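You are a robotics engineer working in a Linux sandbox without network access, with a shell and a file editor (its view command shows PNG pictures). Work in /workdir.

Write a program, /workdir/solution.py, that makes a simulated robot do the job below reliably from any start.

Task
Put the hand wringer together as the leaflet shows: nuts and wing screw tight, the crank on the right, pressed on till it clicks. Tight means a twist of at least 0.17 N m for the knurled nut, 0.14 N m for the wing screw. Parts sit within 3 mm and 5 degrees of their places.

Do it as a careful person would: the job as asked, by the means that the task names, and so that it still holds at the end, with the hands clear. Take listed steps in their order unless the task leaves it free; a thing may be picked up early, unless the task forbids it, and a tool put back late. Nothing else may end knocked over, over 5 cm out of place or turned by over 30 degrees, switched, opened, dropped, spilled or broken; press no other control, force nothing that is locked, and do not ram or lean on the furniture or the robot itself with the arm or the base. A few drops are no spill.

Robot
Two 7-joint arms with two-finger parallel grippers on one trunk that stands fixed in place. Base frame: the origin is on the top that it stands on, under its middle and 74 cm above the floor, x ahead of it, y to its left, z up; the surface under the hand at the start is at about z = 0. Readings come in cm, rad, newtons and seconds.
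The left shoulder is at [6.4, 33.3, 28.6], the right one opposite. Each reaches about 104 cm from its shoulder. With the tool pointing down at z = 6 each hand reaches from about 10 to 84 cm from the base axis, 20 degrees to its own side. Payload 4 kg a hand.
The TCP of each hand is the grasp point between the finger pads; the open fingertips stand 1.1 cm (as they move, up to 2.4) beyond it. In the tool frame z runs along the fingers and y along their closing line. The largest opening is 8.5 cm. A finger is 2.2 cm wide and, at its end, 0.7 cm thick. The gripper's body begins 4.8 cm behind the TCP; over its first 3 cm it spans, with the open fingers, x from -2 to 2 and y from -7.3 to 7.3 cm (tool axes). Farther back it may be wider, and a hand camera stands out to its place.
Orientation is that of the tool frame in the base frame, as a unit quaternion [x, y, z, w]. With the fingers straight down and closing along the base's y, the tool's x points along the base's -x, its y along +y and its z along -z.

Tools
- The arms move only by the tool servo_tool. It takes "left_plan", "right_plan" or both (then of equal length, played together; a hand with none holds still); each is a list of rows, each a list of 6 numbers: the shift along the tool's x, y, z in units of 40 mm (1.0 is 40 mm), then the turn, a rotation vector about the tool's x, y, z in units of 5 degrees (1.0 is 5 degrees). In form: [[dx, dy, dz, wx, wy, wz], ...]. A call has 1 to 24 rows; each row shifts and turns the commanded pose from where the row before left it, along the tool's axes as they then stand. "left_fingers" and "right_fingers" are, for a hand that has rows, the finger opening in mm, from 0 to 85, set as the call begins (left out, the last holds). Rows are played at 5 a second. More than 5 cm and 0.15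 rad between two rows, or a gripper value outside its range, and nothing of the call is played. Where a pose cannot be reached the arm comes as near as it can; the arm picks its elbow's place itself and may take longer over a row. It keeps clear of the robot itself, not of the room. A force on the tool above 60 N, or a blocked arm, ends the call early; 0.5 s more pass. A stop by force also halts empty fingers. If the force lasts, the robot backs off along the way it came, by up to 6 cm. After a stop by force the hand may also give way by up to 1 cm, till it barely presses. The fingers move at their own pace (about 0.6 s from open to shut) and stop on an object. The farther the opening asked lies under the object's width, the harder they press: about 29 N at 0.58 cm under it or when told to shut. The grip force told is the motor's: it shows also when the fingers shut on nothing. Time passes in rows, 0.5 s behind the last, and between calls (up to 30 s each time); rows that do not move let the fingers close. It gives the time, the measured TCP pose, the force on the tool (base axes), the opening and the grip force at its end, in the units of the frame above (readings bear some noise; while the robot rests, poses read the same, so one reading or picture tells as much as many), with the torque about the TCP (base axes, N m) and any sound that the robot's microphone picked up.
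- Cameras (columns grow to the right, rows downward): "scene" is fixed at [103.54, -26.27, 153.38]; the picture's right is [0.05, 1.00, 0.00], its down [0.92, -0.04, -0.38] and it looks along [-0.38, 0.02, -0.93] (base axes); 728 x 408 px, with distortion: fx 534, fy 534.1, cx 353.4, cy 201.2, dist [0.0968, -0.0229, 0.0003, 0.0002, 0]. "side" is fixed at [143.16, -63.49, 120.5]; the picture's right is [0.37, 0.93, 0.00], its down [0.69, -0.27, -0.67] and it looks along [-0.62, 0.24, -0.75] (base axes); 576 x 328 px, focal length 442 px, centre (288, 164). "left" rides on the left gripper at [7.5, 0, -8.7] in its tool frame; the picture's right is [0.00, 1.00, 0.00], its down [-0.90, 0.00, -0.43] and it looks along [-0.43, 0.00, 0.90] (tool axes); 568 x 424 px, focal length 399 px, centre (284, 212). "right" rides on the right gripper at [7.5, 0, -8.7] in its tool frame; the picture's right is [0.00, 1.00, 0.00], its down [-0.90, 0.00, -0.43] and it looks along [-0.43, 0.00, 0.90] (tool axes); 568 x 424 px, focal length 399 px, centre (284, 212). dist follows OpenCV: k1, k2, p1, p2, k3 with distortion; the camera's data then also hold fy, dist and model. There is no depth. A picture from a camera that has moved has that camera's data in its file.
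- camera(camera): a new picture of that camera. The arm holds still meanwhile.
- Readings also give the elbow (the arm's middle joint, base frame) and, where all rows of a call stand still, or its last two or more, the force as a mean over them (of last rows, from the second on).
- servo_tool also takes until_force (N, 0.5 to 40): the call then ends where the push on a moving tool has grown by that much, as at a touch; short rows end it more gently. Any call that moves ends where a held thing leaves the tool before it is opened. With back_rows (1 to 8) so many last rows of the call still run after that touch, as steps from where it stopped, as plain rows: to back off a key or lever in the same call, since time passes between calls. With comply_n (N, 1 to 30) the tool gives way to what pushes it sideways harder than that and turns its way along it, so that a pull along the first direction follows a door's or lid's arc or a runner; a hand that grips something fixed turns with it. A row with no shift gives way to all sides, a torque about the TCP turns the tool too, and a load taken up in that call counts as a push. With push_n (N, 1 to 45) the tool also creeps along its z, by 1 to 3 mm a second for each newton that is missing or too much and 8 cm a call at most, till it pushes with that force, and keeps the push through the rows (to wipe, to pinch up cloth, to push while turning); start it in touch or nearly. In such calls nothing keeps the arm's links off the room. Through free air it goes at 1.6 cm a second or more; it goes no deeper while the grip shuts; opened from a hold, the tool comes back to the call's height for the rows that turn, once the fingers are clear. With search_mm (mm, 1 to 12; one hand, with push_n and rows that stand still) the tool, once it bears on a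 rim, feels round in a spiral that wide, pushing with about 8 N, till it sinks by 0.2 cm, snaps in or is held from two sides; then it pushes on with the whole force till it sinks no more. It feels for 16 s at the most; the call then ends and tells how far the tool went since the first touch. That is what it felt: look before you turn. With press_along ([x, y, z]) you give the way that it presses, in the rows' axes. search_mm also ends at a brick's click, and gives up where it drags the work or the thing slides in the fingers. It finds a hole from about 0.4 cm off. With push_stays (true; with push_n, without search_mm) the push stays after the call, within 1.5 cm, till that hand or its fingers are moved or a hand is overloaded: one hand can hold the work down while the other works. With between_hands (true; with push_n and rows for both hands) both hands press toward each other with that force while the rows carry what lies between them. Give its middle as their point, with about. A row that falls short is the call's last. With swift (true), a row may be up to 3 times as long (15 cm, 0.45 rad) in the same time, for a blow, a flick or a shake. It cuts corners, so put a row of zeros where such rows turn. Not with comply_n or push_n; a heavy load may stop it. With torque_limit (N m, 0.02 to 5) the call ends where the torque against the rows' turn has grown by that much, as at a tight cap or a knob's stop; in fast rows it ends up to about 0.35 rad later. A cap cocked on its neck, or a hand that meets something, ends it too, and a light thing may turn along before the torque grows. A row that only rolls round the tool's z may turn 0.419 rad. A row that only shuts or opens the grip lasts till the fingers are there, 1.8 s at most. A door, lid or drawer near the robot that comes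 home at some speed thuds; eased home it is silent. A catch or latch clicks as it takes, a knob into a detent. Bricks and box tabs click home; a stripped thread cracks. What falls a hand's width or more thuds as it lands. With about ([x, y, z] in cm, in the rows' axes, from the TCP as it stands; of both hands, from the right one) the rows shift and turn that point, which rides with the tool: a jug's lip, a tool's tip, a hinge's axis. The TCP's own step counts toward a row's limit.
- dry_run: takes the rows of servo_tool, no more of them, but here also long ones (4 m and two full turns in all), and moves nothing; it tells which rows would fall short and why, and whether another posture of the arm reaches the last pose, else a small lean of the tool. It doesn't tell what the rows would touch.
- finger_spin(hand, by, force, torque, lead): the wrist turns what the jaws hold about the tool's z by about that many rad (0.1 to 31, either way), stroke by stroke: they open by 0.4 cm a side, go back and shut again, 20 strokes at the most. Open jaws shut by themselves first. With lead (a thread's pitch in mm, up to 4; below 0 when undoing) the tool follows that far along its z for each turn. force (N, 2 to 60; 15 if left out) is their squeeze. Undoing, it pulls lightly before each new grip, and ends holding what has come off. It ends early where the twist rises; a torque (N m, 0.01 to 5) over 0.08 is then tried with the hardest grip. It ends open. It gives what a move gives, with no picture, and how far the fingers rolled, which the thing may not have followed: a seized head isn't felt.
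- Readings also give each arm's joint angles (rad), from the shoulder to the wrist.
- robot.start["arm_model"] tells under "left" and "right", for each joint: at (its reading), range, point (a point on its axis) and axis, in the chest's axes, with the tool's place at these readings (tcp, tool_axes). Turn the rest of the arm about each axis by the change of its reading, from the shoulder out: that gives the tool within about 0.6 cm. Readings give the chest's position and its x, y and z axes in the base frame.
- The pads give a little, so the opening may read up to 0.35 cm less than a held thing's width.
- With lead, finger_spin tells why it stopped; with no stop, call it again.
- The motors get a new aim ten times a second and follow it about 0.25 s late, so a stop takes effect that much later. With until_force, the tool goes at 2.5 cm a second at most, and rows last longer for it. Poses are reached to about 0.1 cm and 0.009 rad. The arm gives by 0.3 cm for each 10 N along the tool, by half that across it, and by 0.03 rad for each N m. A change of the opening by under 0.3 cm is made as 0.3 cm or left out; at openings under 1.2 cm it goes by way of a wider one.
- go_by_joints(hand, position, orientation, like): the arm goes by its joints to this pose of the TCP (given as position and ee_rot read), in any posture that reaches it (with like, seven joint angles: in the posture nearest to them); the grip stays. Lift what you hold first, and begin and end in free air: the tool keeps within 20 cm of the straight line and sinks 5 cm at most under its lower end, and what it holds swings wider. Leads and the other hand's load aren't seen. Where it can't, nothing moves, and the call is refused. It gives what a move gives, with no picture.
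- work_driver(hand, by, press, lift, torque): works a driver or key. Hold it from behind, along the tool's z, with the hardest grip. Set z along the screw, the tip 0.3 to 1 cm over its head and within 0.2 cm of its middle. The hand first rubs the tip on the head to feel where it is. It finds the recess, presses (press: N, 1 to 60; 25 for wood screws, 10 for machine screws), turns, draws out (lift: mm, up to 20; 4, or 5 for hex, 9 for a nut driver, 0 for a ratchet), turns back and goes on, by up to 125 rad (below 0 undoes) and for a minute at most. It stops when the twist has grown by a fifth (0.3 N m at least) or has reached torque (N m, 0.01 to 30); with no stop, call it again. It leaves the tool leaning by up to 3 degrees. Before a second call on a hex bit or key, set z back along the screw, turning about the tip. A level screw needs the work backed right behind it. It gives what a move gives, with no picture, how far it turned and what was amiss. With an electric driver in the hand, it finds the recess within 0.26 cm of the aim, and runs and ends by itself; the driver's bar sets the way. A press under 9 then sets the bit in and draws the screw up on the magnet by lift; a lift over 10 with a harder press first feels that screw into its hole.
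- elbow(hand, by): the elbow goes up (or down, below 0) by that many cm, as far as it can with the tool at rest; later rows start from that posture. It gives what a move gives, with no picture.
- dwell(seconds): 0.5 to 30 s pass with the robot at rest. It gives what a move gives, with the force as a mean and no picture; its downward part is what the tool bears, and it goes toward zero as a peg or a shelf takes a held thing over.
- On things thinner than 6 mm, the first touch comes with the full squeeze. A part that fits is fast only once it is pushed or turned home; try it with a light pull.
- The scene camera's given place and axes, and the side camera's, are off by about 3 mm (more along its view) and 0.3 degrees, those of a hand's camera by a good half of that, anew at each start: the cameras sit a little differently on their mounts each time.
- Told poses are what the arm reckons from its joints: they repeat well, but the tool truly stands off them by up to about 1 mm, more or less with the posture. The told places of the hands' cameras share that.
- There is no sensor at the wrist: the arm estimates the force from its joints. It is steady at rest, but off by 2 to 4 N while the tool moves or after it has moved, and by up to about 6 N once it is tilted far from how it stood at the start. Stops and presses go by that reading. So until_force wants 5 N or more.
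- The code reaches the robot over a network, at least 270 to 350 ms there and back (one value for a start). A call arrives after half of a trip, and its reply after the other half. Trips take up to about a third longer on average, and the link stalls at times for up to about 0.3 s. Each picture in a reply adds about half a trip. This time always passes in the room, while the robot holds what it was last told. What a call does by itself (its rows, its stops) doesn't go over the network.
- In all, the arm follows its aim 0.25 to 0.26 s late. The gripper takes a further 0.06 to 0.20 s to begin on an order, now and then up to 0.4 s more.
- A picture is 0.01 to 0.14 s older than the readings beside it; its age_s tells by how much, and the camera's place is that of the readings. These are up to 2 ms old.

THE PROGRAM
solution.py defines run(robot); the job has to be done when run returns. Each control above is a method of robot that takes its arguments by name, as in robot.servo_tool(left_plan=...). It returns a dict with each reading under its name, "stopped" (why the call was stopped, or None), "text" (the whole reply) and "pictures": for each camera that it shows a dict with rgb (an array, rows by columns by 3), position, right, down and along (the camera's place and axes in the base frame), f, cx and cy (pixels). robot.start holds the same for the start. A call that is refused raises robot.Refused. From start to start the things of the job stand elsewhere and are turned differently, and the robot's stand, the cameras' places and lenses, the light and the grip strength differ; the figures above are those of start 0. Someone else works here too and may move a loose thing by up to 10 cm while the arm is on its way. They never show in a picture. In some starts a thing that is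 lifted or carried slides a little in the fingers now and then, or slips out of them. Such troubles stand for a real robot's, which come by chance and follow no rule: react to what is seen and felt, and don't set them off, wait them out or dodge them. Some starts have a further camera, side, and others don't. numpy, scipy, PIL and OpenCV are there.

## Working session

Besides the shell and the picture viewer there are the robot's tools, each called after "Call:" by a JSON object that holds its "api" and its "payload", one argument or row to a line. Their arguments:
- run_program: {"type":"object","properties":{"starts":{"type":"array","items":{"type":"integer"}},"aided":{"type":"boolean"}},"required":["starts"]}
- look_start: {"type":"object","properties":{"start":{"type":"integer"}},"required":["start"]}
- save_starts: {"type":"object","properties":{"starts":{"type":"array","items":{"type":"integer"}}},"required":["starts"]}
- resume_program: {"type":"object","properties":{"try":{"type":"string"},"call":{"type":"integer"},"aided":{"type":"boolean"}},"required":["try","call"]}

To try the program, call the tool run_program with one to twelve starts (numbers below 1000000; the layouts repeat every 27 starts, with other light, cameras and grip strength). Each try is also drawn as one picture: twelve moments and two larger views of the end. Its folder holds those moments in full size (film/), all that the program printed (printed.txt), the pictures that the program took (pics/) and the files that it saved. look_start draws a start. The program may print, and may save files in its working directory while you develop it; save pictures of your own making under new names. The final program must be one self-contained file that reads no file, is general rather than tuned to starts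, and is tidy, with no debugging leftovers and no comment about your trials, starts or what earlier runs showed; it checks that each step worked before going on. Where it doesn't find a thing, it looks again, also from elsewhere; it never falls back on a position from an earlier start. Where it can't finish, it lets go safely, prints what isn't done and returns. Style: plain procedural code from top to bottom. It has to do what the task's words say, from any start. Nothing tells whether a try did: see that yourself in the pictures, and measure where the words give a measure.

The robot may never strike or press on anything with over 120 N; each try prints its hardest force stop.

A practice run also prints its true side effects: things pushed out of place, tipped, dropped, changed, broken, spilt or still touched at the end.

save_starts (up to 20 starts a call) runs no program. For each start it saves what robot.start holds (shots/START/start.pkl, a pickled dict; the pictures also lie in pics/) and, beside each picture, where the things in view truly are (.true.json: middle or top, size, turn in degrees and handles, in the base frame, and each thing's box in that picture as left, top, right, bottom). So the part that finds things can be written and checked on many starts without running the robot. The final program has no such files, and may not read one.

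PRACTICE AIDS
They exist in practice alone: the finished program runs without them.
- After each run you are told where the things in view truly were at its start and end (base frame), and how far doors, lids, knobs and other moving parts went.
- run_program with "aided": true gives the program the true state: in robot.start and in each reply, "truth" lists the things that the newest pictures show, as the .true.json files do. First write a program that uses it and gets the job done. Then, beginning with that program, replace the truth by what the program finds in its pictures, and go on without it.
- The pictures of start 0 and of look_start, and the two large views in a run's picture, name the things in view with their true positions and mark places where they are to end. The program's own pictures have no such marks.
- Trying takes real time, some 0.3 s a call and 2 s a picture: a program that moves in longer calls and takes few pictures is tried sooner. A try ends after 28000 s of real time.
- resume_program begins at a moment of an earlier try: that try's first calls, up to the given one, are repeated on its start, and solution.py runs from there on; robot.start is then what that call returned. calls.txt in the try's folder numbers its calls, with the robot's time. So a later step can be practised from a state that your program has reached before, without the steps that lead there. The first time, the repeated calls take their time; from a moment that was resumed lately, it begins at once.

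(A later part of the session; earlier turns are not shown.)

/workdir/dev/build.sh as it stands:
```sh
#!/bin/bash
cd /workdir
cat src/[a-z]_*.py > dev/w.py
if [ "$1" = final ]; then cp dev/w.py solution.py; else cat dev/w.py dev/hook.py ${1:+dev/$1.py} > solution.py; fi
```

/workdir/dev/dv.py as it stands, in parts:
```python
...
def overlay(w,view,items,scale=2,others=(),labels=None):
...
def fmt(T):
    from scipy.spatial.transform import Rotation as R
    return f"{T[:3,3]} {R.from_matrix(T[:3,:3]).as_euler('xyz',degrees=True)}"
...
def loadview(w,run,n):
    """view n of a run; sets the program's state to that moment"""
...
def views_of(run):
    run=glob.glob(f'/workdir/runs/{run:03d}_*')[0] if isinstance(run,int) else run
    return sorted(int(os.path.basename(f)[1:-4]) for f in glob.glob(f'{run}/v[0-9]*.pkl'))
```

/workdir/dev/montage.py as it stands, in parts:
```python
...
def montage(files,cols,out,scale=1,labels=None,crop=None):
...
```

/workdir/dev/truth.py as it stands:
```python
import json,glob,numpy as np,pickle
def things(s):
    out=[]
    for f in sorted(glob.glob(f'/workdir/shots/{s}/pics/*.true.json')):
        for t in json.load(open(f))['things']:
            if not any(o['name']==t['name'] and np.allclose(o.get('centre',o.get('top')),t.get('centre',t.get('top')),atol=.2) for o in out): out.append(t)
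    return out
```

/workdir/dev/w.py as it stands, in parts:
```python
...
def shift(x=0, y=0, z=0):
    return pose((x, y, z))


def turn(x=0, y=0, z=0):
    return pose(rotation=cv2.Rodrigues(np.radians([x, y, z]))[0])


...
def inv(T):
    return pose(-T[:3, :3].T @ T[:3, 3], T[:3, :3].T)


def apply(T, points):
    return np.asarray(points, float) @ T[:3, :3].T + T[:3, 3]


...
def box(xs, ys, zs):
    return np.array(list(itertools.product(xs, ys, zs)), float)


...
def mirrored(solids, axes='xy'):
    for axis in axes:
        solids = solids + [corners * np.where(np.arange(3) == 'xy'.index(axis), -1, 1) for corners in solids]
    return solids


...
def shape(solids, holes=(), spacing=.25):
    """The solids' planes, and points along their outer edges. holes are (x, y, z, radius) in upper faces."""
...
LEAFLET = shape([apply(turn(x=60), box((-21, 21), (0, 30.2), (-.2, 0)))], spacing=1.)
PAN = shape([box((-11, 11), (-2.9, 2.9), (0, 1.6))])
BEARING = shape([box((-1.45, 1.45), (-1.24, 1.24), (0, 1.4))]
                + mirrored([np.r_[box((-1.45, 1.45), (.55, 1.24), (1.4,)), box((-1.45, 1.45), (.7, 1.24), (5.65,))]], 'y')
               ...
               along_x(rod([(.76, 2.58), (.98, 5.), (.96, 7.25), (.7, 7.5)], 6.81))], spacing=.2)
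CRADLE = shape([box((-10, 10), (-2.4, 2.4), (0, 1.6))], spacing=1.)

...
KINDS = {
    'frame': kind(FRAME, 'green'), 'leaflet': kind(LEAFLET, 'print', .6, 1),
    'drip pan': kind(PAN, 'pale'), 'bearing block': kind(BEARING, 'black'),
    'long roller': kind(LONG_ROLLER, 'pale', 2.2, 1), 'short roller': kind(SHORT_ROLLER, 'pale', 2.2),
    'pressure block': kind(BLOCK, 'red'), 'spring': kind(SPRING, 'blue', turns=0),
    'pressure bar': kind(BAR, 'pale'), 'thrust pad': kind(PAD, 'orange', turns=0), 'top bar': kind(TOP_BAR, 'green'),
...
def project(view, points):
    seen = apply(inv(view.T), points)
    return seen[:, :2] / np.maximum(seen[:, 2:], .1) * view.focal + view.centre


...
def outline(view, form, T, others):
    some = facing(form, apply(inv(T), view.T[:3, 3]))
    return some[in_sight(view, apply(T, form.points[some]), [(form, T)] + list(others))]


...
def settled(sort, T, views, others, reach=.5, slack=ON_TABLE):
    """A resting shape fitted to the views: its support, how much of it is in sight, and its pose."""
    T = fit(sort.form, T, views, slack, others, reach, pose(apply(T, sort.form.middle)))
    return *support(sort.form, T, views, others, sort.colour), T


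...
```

View /workdir/start0/pics/000_scene.png

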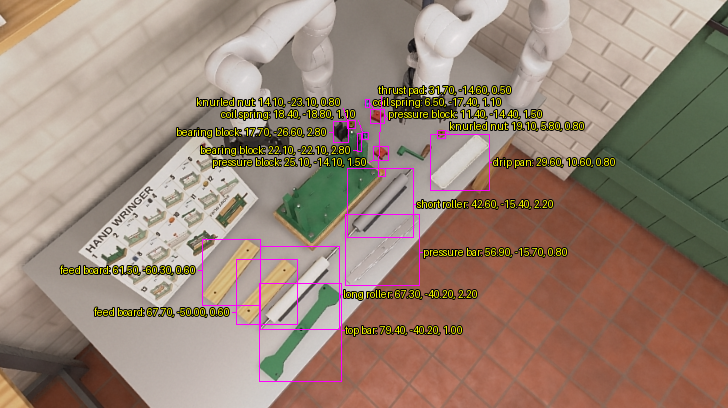

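View /workdir/v/s2.png

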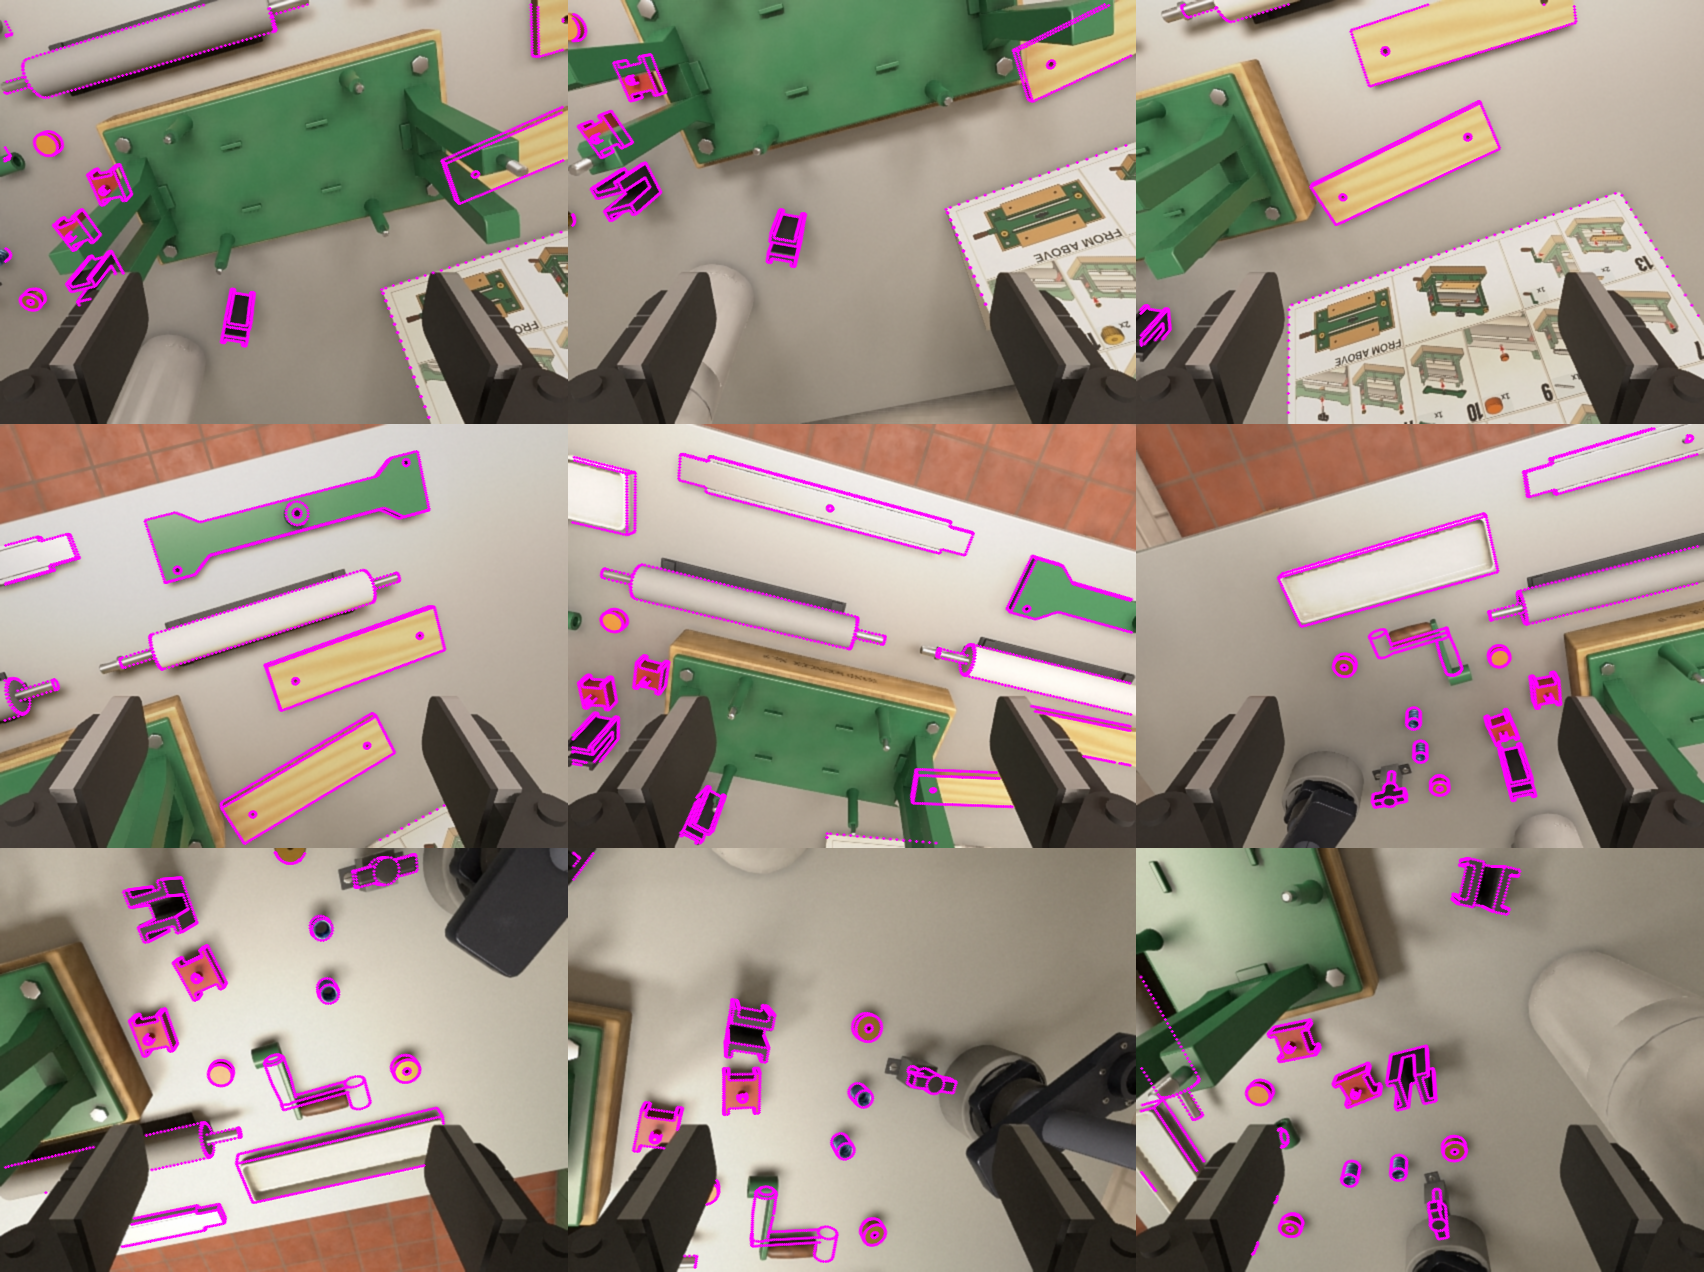

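```bash
cd /workdir && ls v runs/005_start0/pics runs/006_start0/pics runs/007_start0/pics| head -150; cat runs/010_start2/log.txt | cut -c1-250 | head -70
```

```text
runs/005_start0/pics:
000_left.json
000_left.png
000_right.json
000_right.png
000_scene.json
000_scene.png
000_side.json
000_side.png
004_left.json
004_left.png
008_left.json
008_left.png
013_left.json
013_left.png
018_left.json
018_left.png
023_left.json
023_left.png
027_left.json
027_left.png
030_left.json
030_left.png
035_left.json
035_left.png
040_left.json
040_left.png
045_left.json
045_left.png
050_left.json
050_left.png
057_left.json
057_left.png
061_left.json
061_left.png
063_left.json
063_left.png
067_scene.json
067_scene.png
070_right.json
070_right.png
075_right.json
075_right.png
080_right.json
080_right.png
084_right.json
084_right.png
089_right.json
089_right.png
094_right.json
094_right.png
099_right.json
099_right.png
104_right.json
104_right.png
108_right.json
108_right.png
113_right.json
113_right.png
118_right.json
118_right.png
122_right.json
122_right.png
127_right.json
127_right.png

runs/006_start0/pics:
000_left.json
000_left.png
000_right.json
000_right.png
000_scene.json
000_scene.png
000_side.json
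000_side.png
006_left.json
006_left.png
009_left.json
009_left.png
012_left.json
012_left.png
014_left.json
014_left.png
015_side.json
015_side.png
062_side.json
062_side.png
063_scene.json
063_scene.png

runs/007_start0/pics:
000_left.json
000_left.png
000_right.json
000_right.png
000_scene.json
000_scene.png
000_side.json
000_side.png
007_left.json
007_left.png
009_left.json
009_left.png
011_left.json
011_left.png
014_left.json
014_left.png
017_left.json
017_left.png
020_left.json
020_left.png
022_right.json
022_right.png
024_right.json
024_right.png
026_right.json
026_right.png
029_right.json
029_right.png
031_right.json
031_right.png
033_right.json
033_right.png
035_right.json
035_right.png
038_right.json
038_right.png
040_right.json
040_right.png
043_right.json
043_right.png
045_right.json
045_right.png
047_right.json
047_right.png
050_right.json
050_right.png
052_right.json
052_right.png
054_right.json
054_right.png
057_right.json
057_right.png
059_right.json
059_right.png

v:
a.png
b.png
c.png
#1 7.9 go_by_joints {'hand': 'left'} [40.75 23.73 38.01] [179.9   -0.13 -15.06] F[0.6, 1.7, 1.4] w8.53 g0.1 
#2 15.7 go_by_joints {'hand': 'right'} [ 28.19 -51.59  41.97] [-179.93    0.15  -40.13] F[2.0, 0.0, 0.1] w8.53 g0.1 
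#3 camera {'camera': 'scene'} [16s] 
leaflet (np.float64(0.6925996204933587), 0.8858447488584474) [-28.29  18.51   0.68] [0.45 0.08 8.49]
#5 22.7 servo_tool {'right_plan': 9, 'right_fingers': 85.0} [-1.03 -3.92 32.63] [-179.96    0.15 -104.56] F[1.0, -0.4, 0.6] w8.53 g0.1 
#6 camera {'camera': 'right'} [25s] 
0 0 True [-0.286, 0.201, -0.476, 1.597, 0.091, 1.367, 0.323]
#8 25.8 servo_tool {'right_plan': 3, 'right_fingers': 85.0} [ 0.23  7.22 32.64] [-179.99    0.04 -104.56] F[1.6, -0.6, 1.9] w8.53 g0.0 
#9 camera {'camera': 'right'} [29s] 
0 15 True [-0.487, -0.031, -0.361, 1.827, -0.016, 1.344, 0.653]
#11 29.8 servo_tool {'right_plan': 8, 'right_fingers': 85.0} [-29.73   0.76  32.78] [-179.99    0.04 -104.56] F[0.7, 0.0, 0.4] w8.53 g0.0 
#12 camera {'camera': 'right'} [33s] 
-30 6 True [-0.449, 0.7, -0.258, 0.799, 0.162, 1.656, 0.789]
#14 32.9 servo_tool {'right_plan': 4, 'right_fingers': 85.0} [-23.3  -13.02  31.99] [ 169.89  -16.92 -103.12] F[0.1, -0.4, -0.6] w8.53 g0.1 
#15 camera {'camera': 'right'} [36s] 
-30 -17 True [-0.314, 0.482, -0.337, 1.271, 0.159, 1.068, 0.51]
#17 36.8 servo_tool {'right_plan': 8, 'right_fingers': 85.0} [  1.07 -22.93  32.65] [179.9    0.13 -74.84] F[0.3, -0.9, 0.0] w8.53 g0.0 
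#18 camera {'camera': 'right'} [41s] 
0 -19 True [0.141, 0.579, -0.445, 1.049, 0.241, 1.555, 0.52]
#20 39.9 servo_tool {'right_plan': 7, 'right_fingers': 85.0} [ 29.04 -22.92  32.67] [ 179.85    0.32 -105.03] F[0.4, -0.1, 0.6] w8.53 g0.1 
#21 camera {'camera': 'right'} [44s] 
30 -19 True [0.691, 0.466, -0.374, 1.22, 0.166, 1.487, -0.525]
#23 45.5 servo_tool {'right_plan': 19} [-6.25 22.99 42.18] [ 179.54   -0.12 -174.67] F[2.0, -0.5, 1.4] w8.53 g0.0 
#25 50.2 servo_tool {'left_plan': 17, 'left_fingers': 85.0} [32.59  2.18 26.98] [-179.96   -0.29   75.22] F[0.5, 0.3, 1.5] w8.53 g0.1 
#26 camera {'camera': 'left'} [52s] 
32 0 True [0.944, 0.393, -0.574, 1.56, 0.222, 1.253, 1.066]
#28 53.3 servo_tool {'left_plan': 7, 'left_fingers': 85.0} [26.34  9.54 25.8 ] [162.16 -10.19 107.  ] F[-0.3, -0.9, 1.6] w8.53 g0.0 
#29 camera {'camera': 'left'} [55s] 
32 15 True [0.958, 0.691, -0.501, 1.166, -0.033, 1.421, 0.73]
#31 57.1 servo_tool {'left_plan': 11, 'left_fingers': 85.0} [15.72 12.46 27.  ] [179.65   0.06 165.22] F[-2.2, 0.1, 1.2] w8.53 g0.0 
#32 camera {'camera': 'left'} [59s] 
18 12 True [1.306, 0.864, -0.115, 0.653, 0.087, 1.63, -0.328]
#34 62.3 servo_tool {'left_plan': 17} [ 38.54 -38.95  37.99] [ 179.43    0.13 -149.74] F[0.1, -0.4, 1.3] w8.53 g0.0 
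```

```bash
cd /workdir && cat dev/montage.py; python3 -c "
import sys; sys.path.insert(0,'dev')
from dv import *
fs=sorted(glob.glob('runs/007_start0/pics/0[0-9][0-9]_*.png'))[4:]
ims=[]
for f in fs:
    im=cv2.resize(cv2.imread(f),(284,212)); cv2.putText(im,os.path.basename(f),(5,15),0,.5,(0,0,255),1); ims.append(im)
fs=sorted(glob.glob('runs/006_start0/pics/0[0-9][0-9]_left.png'))[1:]+sorted(glob.glob('runs/005_start0/pics/*_right.png'))[1:]+sorted(glob.glob('runs/005_start0/pics/*_left.png'))[1:]
for f in fs:
    im=cv2.resize(cv2.imread(f),(284,212)); cv2.putText(im,f[5:8]+' '+os.path.basename(f),(5,15),0,.5,(0,0,255),1); ims.append(im)
montage(ims,7,'v/a.png')
"
```

```text
import cv2,numpy as np,sys
def montage(files,cols,out,scale=1,labels=None,crop=None):
    ims=[]
    for i,f in enumerate(files):
        im=cv2.imread(f) if isinstance(f,str) else f.copy()
        if crop: im=im[crop[1]:crop[3],crop[0]:crop[2]]
        im=cv2.resize(im,None,fx=scale,fy=scale,interpolation=cv2.INTER_CUBIC if scale>1 else cv2.INTER_AREA)
        if labels: cv2.putText(im,str(labels[i]),(5,20),0,0.6,(0,255,255),2)
        ims.append(im)
    h=max(i.shape[0] for i in ims);w=max(i.shape[1] for i in ims)
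    rows=(len(ims)+cols-1)//cols
    M=np.zeros((rows*h,cols*w,3),np.uint8)
    for i,im in enumerate(ims):
        r,c=divmod(i,cols);M[r*h:r*h+im.shape[0],c*w:c*w+im.shape[1]]=im
    cv2.imwrite(out,M)
```

View /workdir/v/a.png

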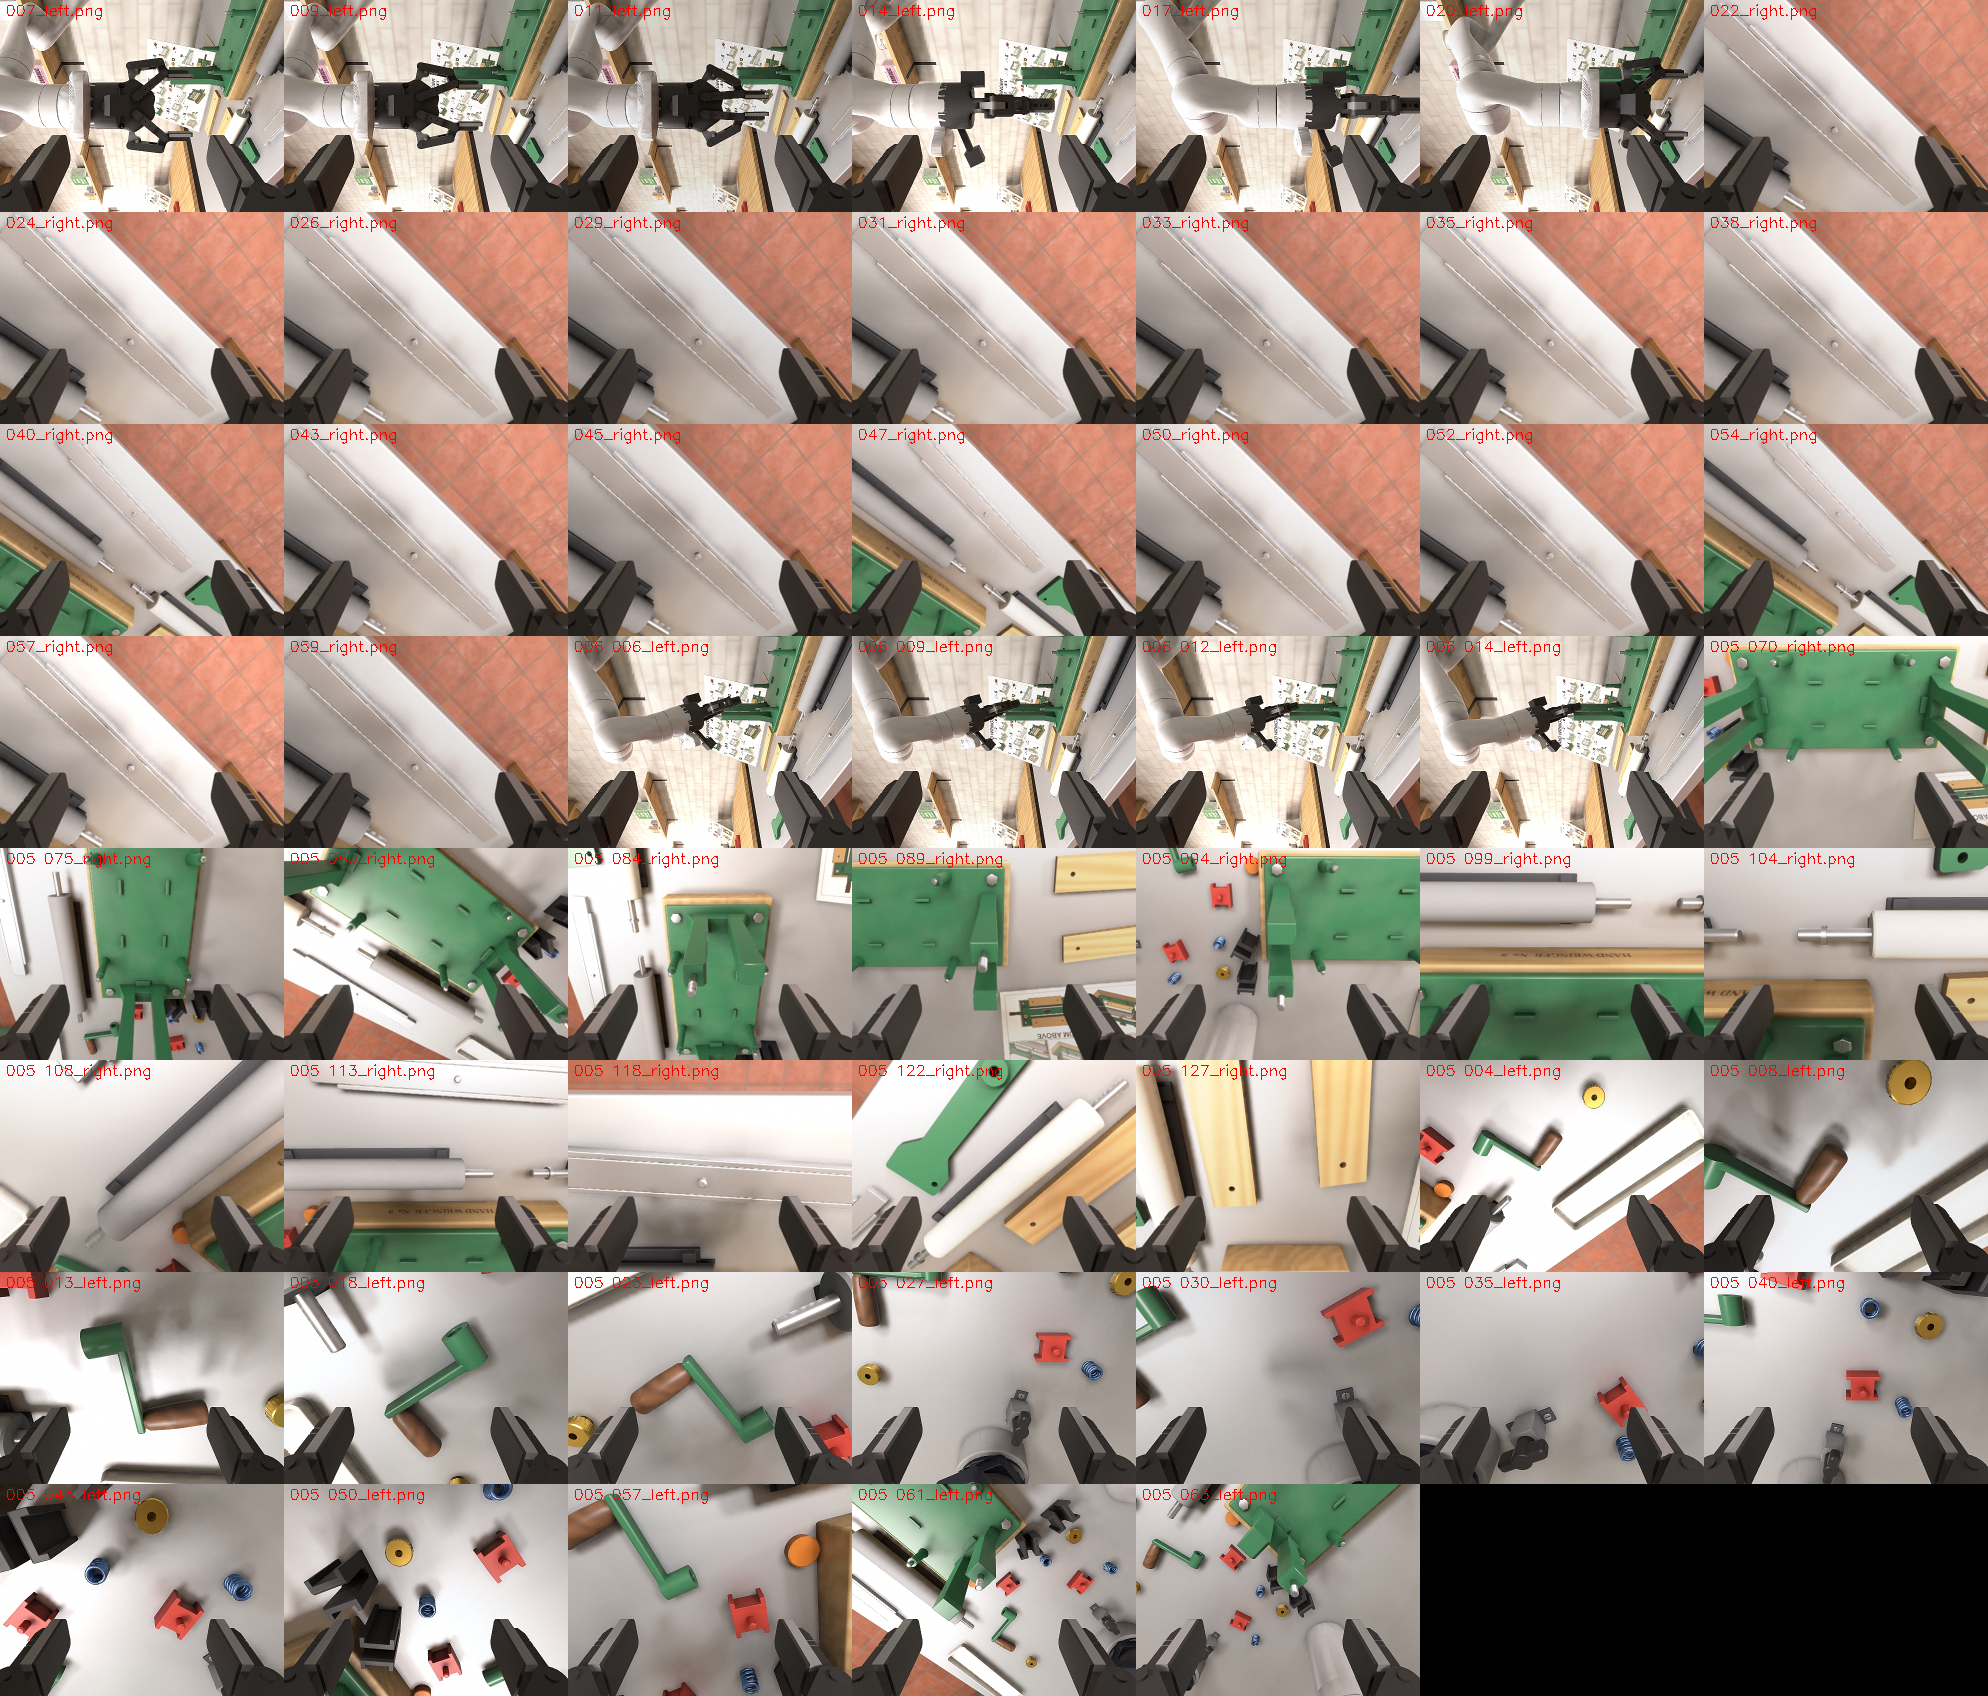

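```bash
cd /workdir && ls runs/003_start0/pics runs/004_start0/pics runs/004_start0 v; python3 -c "
import sys; sys.path.insert(0,'dev')
from dv import *
fs=sorted(glob.glob('runs/004_start0/pics/*_right.png'))[1:]
print(len(fs))
montage(fs[:9],3,'v/a.png')
"
```

```text
runs/003_start0/pics:
000_left.json
000_left.png
000_right.json
000_right.png
000_scene.json
000_scene.png
000_side.json
000_side.png
004_right.json
004_right.png
008_right.json
008_right.png
011_right.json
011_right.png
014_right.json
014_right.png
018_right.json
018_right.png
021_right.json
021_right.png
025_right.json
025_right.png
028_right.json
028_right.png
032_right.json
032_right.png
035_right.json
035_right.png

runs/004_start0:
calls.txt
film
film.png
pics
printed.txt
solution.py

runs/004_start0/pics:
000_left.json
000_left.png
000_right.json
000_right.png
000_scene.json
000_scene.png
000_side.json
000_side.png
004_right.json
004_right.png
006_right.json
006_right.png
008_right.json
008_right.png
011_right.json
011_right.png
013_right.json
013_right.png
015_right.json
015_right.png
018_right.json
018_right.png
020_right.json
020_right.png
022_right.json
022_right.png
025_right.json
025_right.png

v:
a.png
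b.png
c.png
d.png
m0.png
m1.png
m2.png
s2.png
s20.png
s6.png
s8.png
s9.png
10
```

View /workdir/v/a.png

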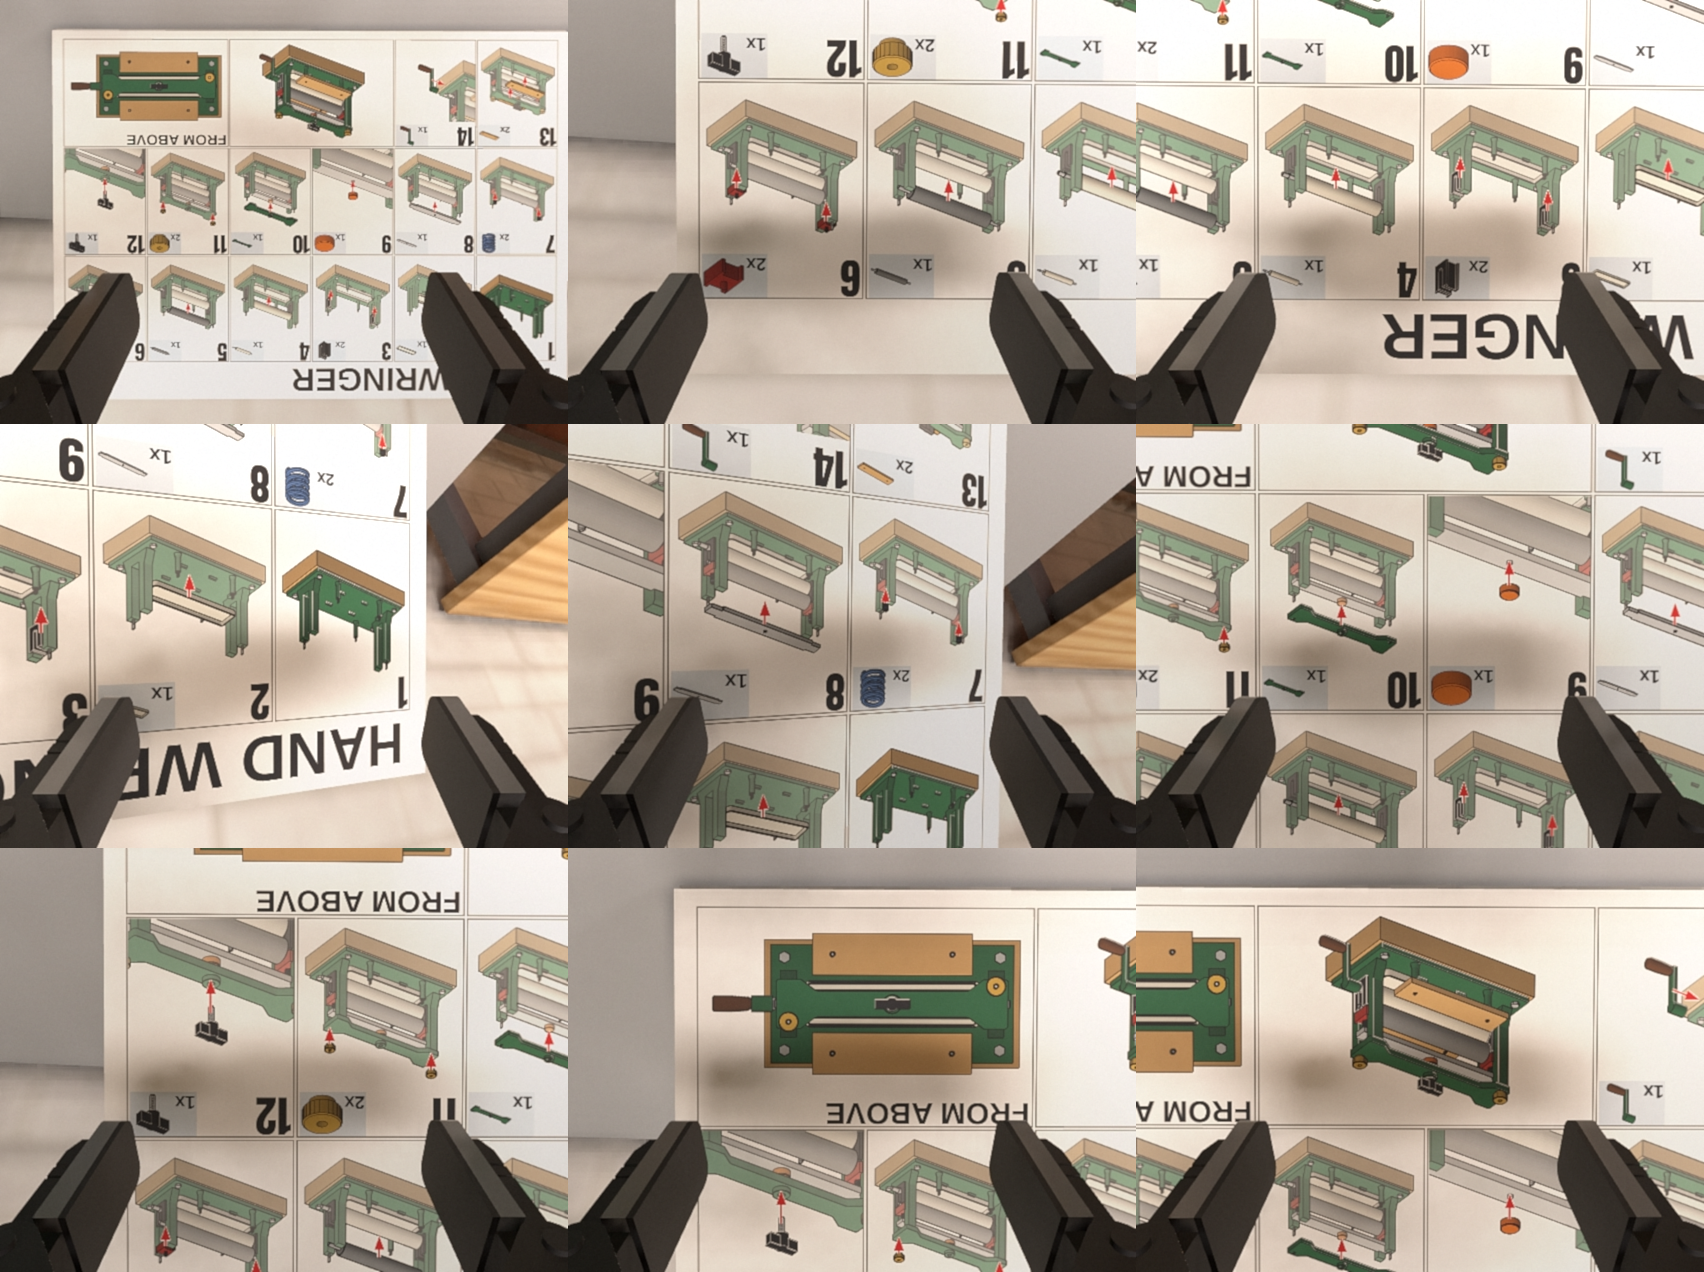

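```bash
cd /workdir && python3 -c "
import sys; sys.path.insert(0,'dev')
from dv import *
import truth
for t in truth.things(0): print({k:v for k,v in t.items() if k!='box'})
a=cv2.imread('runs/005_start0/pics/004_left.png')[90:400,240:568]
b=cv2.imread('runs/005_start0/pics/108_right.png')[0:310,160:488]
c=cv2.imread('runs/005_start0/pics/099_right.png')[0:310,200:528]
d=cv2.imread('runs/005_start0/pics/118_right.png')[114:424,0:328]
g=lambda i:np.uint8(255*(i/255.)**.55)
montage([a,g(b),g(c),g(d)],2,'v/a.png',2)
"
```

```text
{'name': 'drip pan', 'centre': [29.6, 10.6, 0.8], 'size': [22.0, 5.8, 1.6], 'yaw': 131.0, 'tilt': 0, 'foot_top_z': [0.0, 1.6]}
{'name': 'bearing block', 'centre': [22.1, -22.1, 2.8], 'size': [2.9, 3.6, 5.6], 'yaw': 104.0, 'tilt': 0, 'foot_top_z': [0.0, 5.7]}
{'name': 'bearing block', 'centre': [17.7, -26.6, 2.8], 'size': [2.9, 3.6, 5.6], 'yaw': 131.0, 'tilt': 0, 'foot_top_z': [0.0, 5.7]}
{'name': 'long roller', 'centre': [67.3, -40.2, 2.2], 'size': [3.6, 3.6, 31.6], 'yaw': -135.0, 'tilt': 90, 'foot_top_z': [0.4, 4.0]}
{'name': 'short roller', 'centre': [42.6, -15.4, 2.2], 'size': [3.6, 3.6, 29.6], 'yaw': -135.0, 'tilt': 90, 'foot_top_z': [0.4, 4.0]}
{'name': 'pressure block', 'centre': [25.1, -14.1, 1.5], 'size': [2.9, 3.6, 3.0], 'yaw': 134.0, 'tilt': 0, 'foot_top_z': [0.0, 3.0]}
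{'name': 'pressure block', 'centre': [11.4, -14.4, 1.5], 'size': [2.9, 3.6, 3.0], 'yaw': 150.0, 'tilt': 0, 'foot_top_z': [0.0, 3.0]}
{'name': 'coil spring', 'centre': [18.4, -18.8, 1.1], 'size': [1.8, 1.7, 2.2], 'yaw': 100.0, 'tilt': 0, 'foot_top_z': [0.0, 2.2]}
{'name': 'coil spring', 'centre': [6.5, -17.4, 1.1], 'size': [1.8, 1.7, 2.2], 'yaw': 159.0, 'tilt': 0, 'foot_top_z': [0.0, 2.2]}
{'name': 'pressure bar', 'centre': [56.9, -15.7, 0.8], 'size': [29.0, 3.4, 1.5], 'yaw': 131.0, 'tilt': 0, 'foot_top_z': [0.0, 1.5]}
{'name': 'thrust pad', 'centre': [31.7, -14.6, 0.5], 'size': [2.4, 2.3, 1.0], 'yaw': 167.0, 'tilt': 0, 'foot_top_z': [0.0, 1.0]}
{'name': 'top bar', 'centre': [79.4, -40.2, 1.0], 'size': [29.0, 6.2, 2.0], 'yaw': 140.0, 'tilt': 0, 'foot_top_z': [0.0, 2.0]}
{'name': 'feed board', 'centre': [67.7, -50.0, 0.6], 'size': [20.0, 5.2, 1.1], 'yaw': 138.0, 'tilt': 0, 'foot_top_z': [0.0, 1.1]}
{'name': 'feed board', 'centre': [61.5, -60.3, 0.6], 'size': [20.0, 5.2, 1.1], 'yaw': 144.0, 'tilt': 0, 'foot_top_z': [0.0, 1.1]}
{'name': 'knurled nut', 'centre': [14.1, -23.1, 0.8], 'size': [2.5, 2.5, 1.6], 'yaw': 156.0, 'tilt': 0, 'foot_top_z': [0.0, 1.6]}
{'name': 'knurled nut', 'centre': [19.1, 5.8, 0.8], 'size': [2.5, 2.5, 1.6], 'yaw': 148.0, 'tilt': 0, 'foot_top_z': [0.0, 1.6]}
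```

View /workdir/v/a.png

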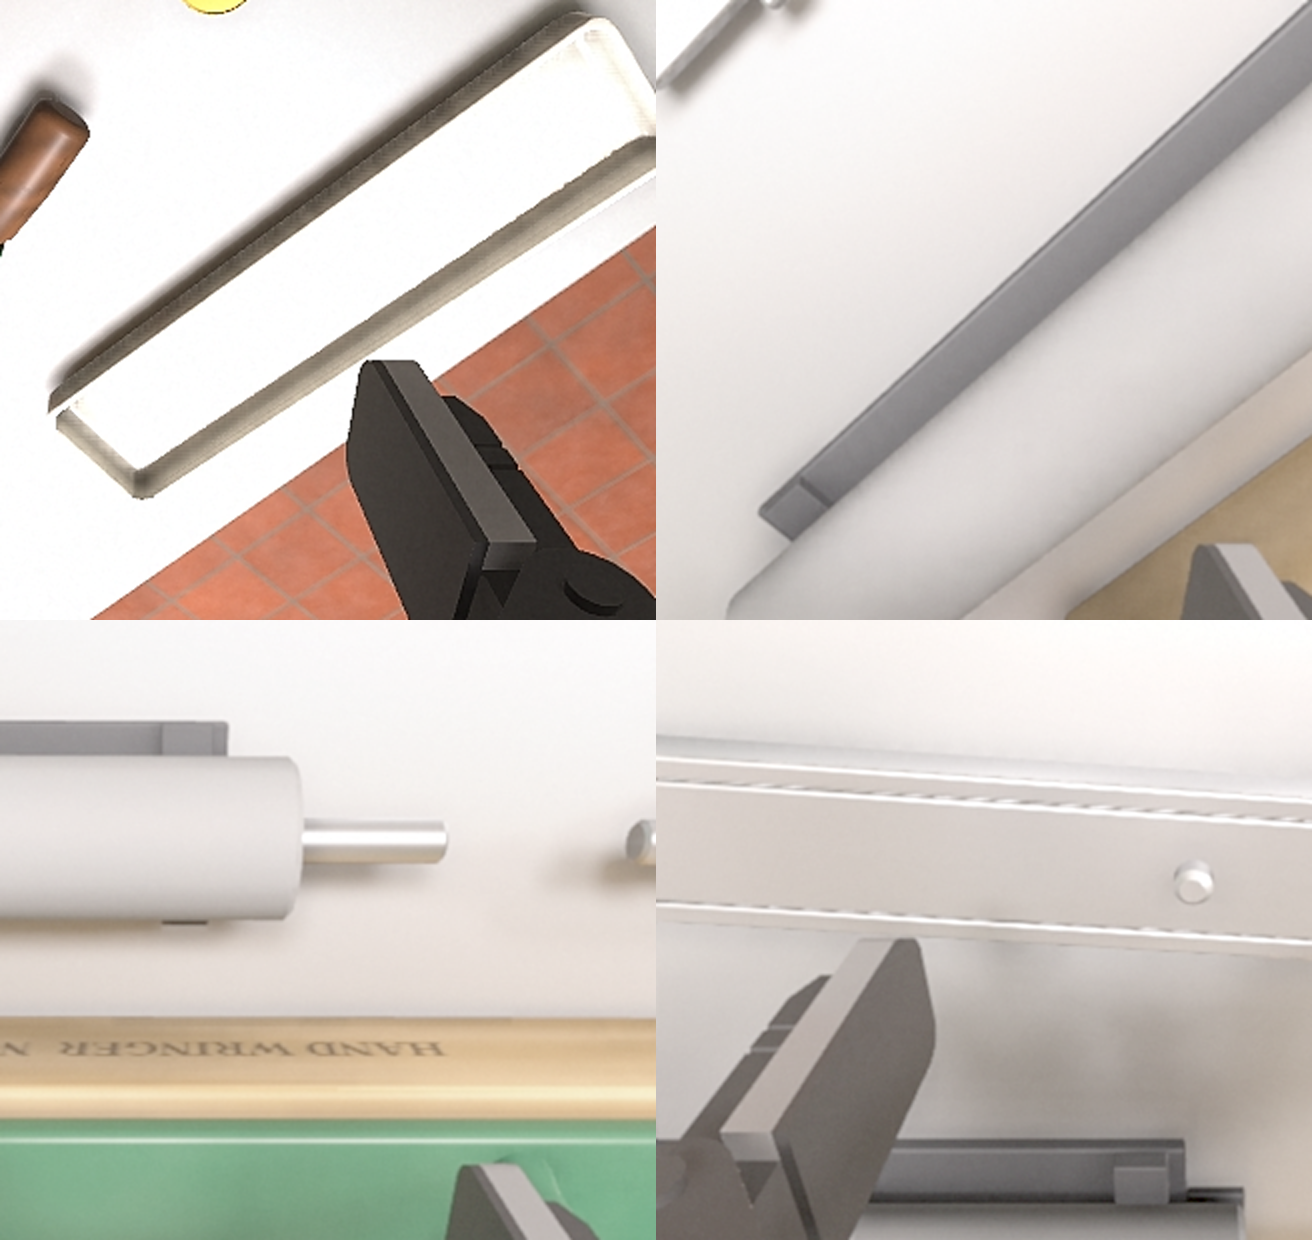

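```bash
cd /workdir && python3 - <<'E'
import re
p='src/b_parts.py';s=open(p).read()
s=s.replace("PAN = shape([box((-11, 11), (-2.9, 2.9), (0, 1.6))])\n",
"""PAN = shape([box((-10.73, 10.73), (-2.63, 2.63), (0, .25))]
            + mirrored([box((-10.6, 10.6), (2.65, 2.9), (0, 1.6))], 'y')
            + mirrored([np.r_[box((10.75, 11), (-2.5, 2.5), (0, 1.6))]], 'x')
            + mirrored([np.r_[box((10.6,), (2.65, 2.9), (0, 1.6)), box((10.75, 11), (2.5,), (0, 1.6))]]), spacing=.3)
""")
s=s.replace("CRADLE = shape([box((-10, 10), (-2.4, 2.4), (0, 1.6))], spacing=1.)",
"CRADLE = shape([box((-10, 10), (-2.5, 2.5), (0, .4))] + mirrored([box((8.2, 9.4), (1, 2.4), (.4, 1.5))]), spacing=.5)")
open(p,'w').write(s)
E
dev/build.sh; cat > dev/t5.py <<'E'
from dv import *
import w,truth
from w import *
out=[]
for run in ('010_start2','010_start9','010_start20','010_start6'):
    s=int(run.split('start')[1]);run='/workdir/runs/'+run
    views=[loadview(w,run,n) for n in views_of(run)];hv=views[1:]
    t=[t for t in truth.things(s) if t['name']=='drip pan'][0]
    T=shift(*t['centre'][:2])@turn(z=t['yaw'])
    sc,iv,T2=settled(KINDS['drip pan'],T,hv,[],.5);print(sc,iv,fmt(inv(T)@T2))
    v=max(hv,key=lambda v:len(outline(v,PAN,T2,[])))
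    im=overlay(w,v,[(PAN,T2)],3);uv=project(v,apply(T2,PAN.corners))*3
    a=np.maximum(uv.min(0).astype(int)-20,0);b=uv.max(0).astype(int)+20
    out.append(im[a[1]:b[1],a[0]:b[0]])
montage(out,2,'/workdir/v/a.png')
E
python3 dev/t5.py
```

```text
0.7411561691113029 0.9890590809628009 [-0.07  0.09  0.05] [-0.   -0.09 -0.03]
0.6970802919708029 0.9890590809628009 [ 0.07  0.24 -0.14] [-0.1  -0.19 -0.54]
0.6739752144899904 1.0 [-0.1   0.25  0.09] [ 0.06  0.09 -0.42]
0.7022026431718061 0.9890590809628009 [0.1  0.15 0.12] [-0.02  0.04 -0.27]
```

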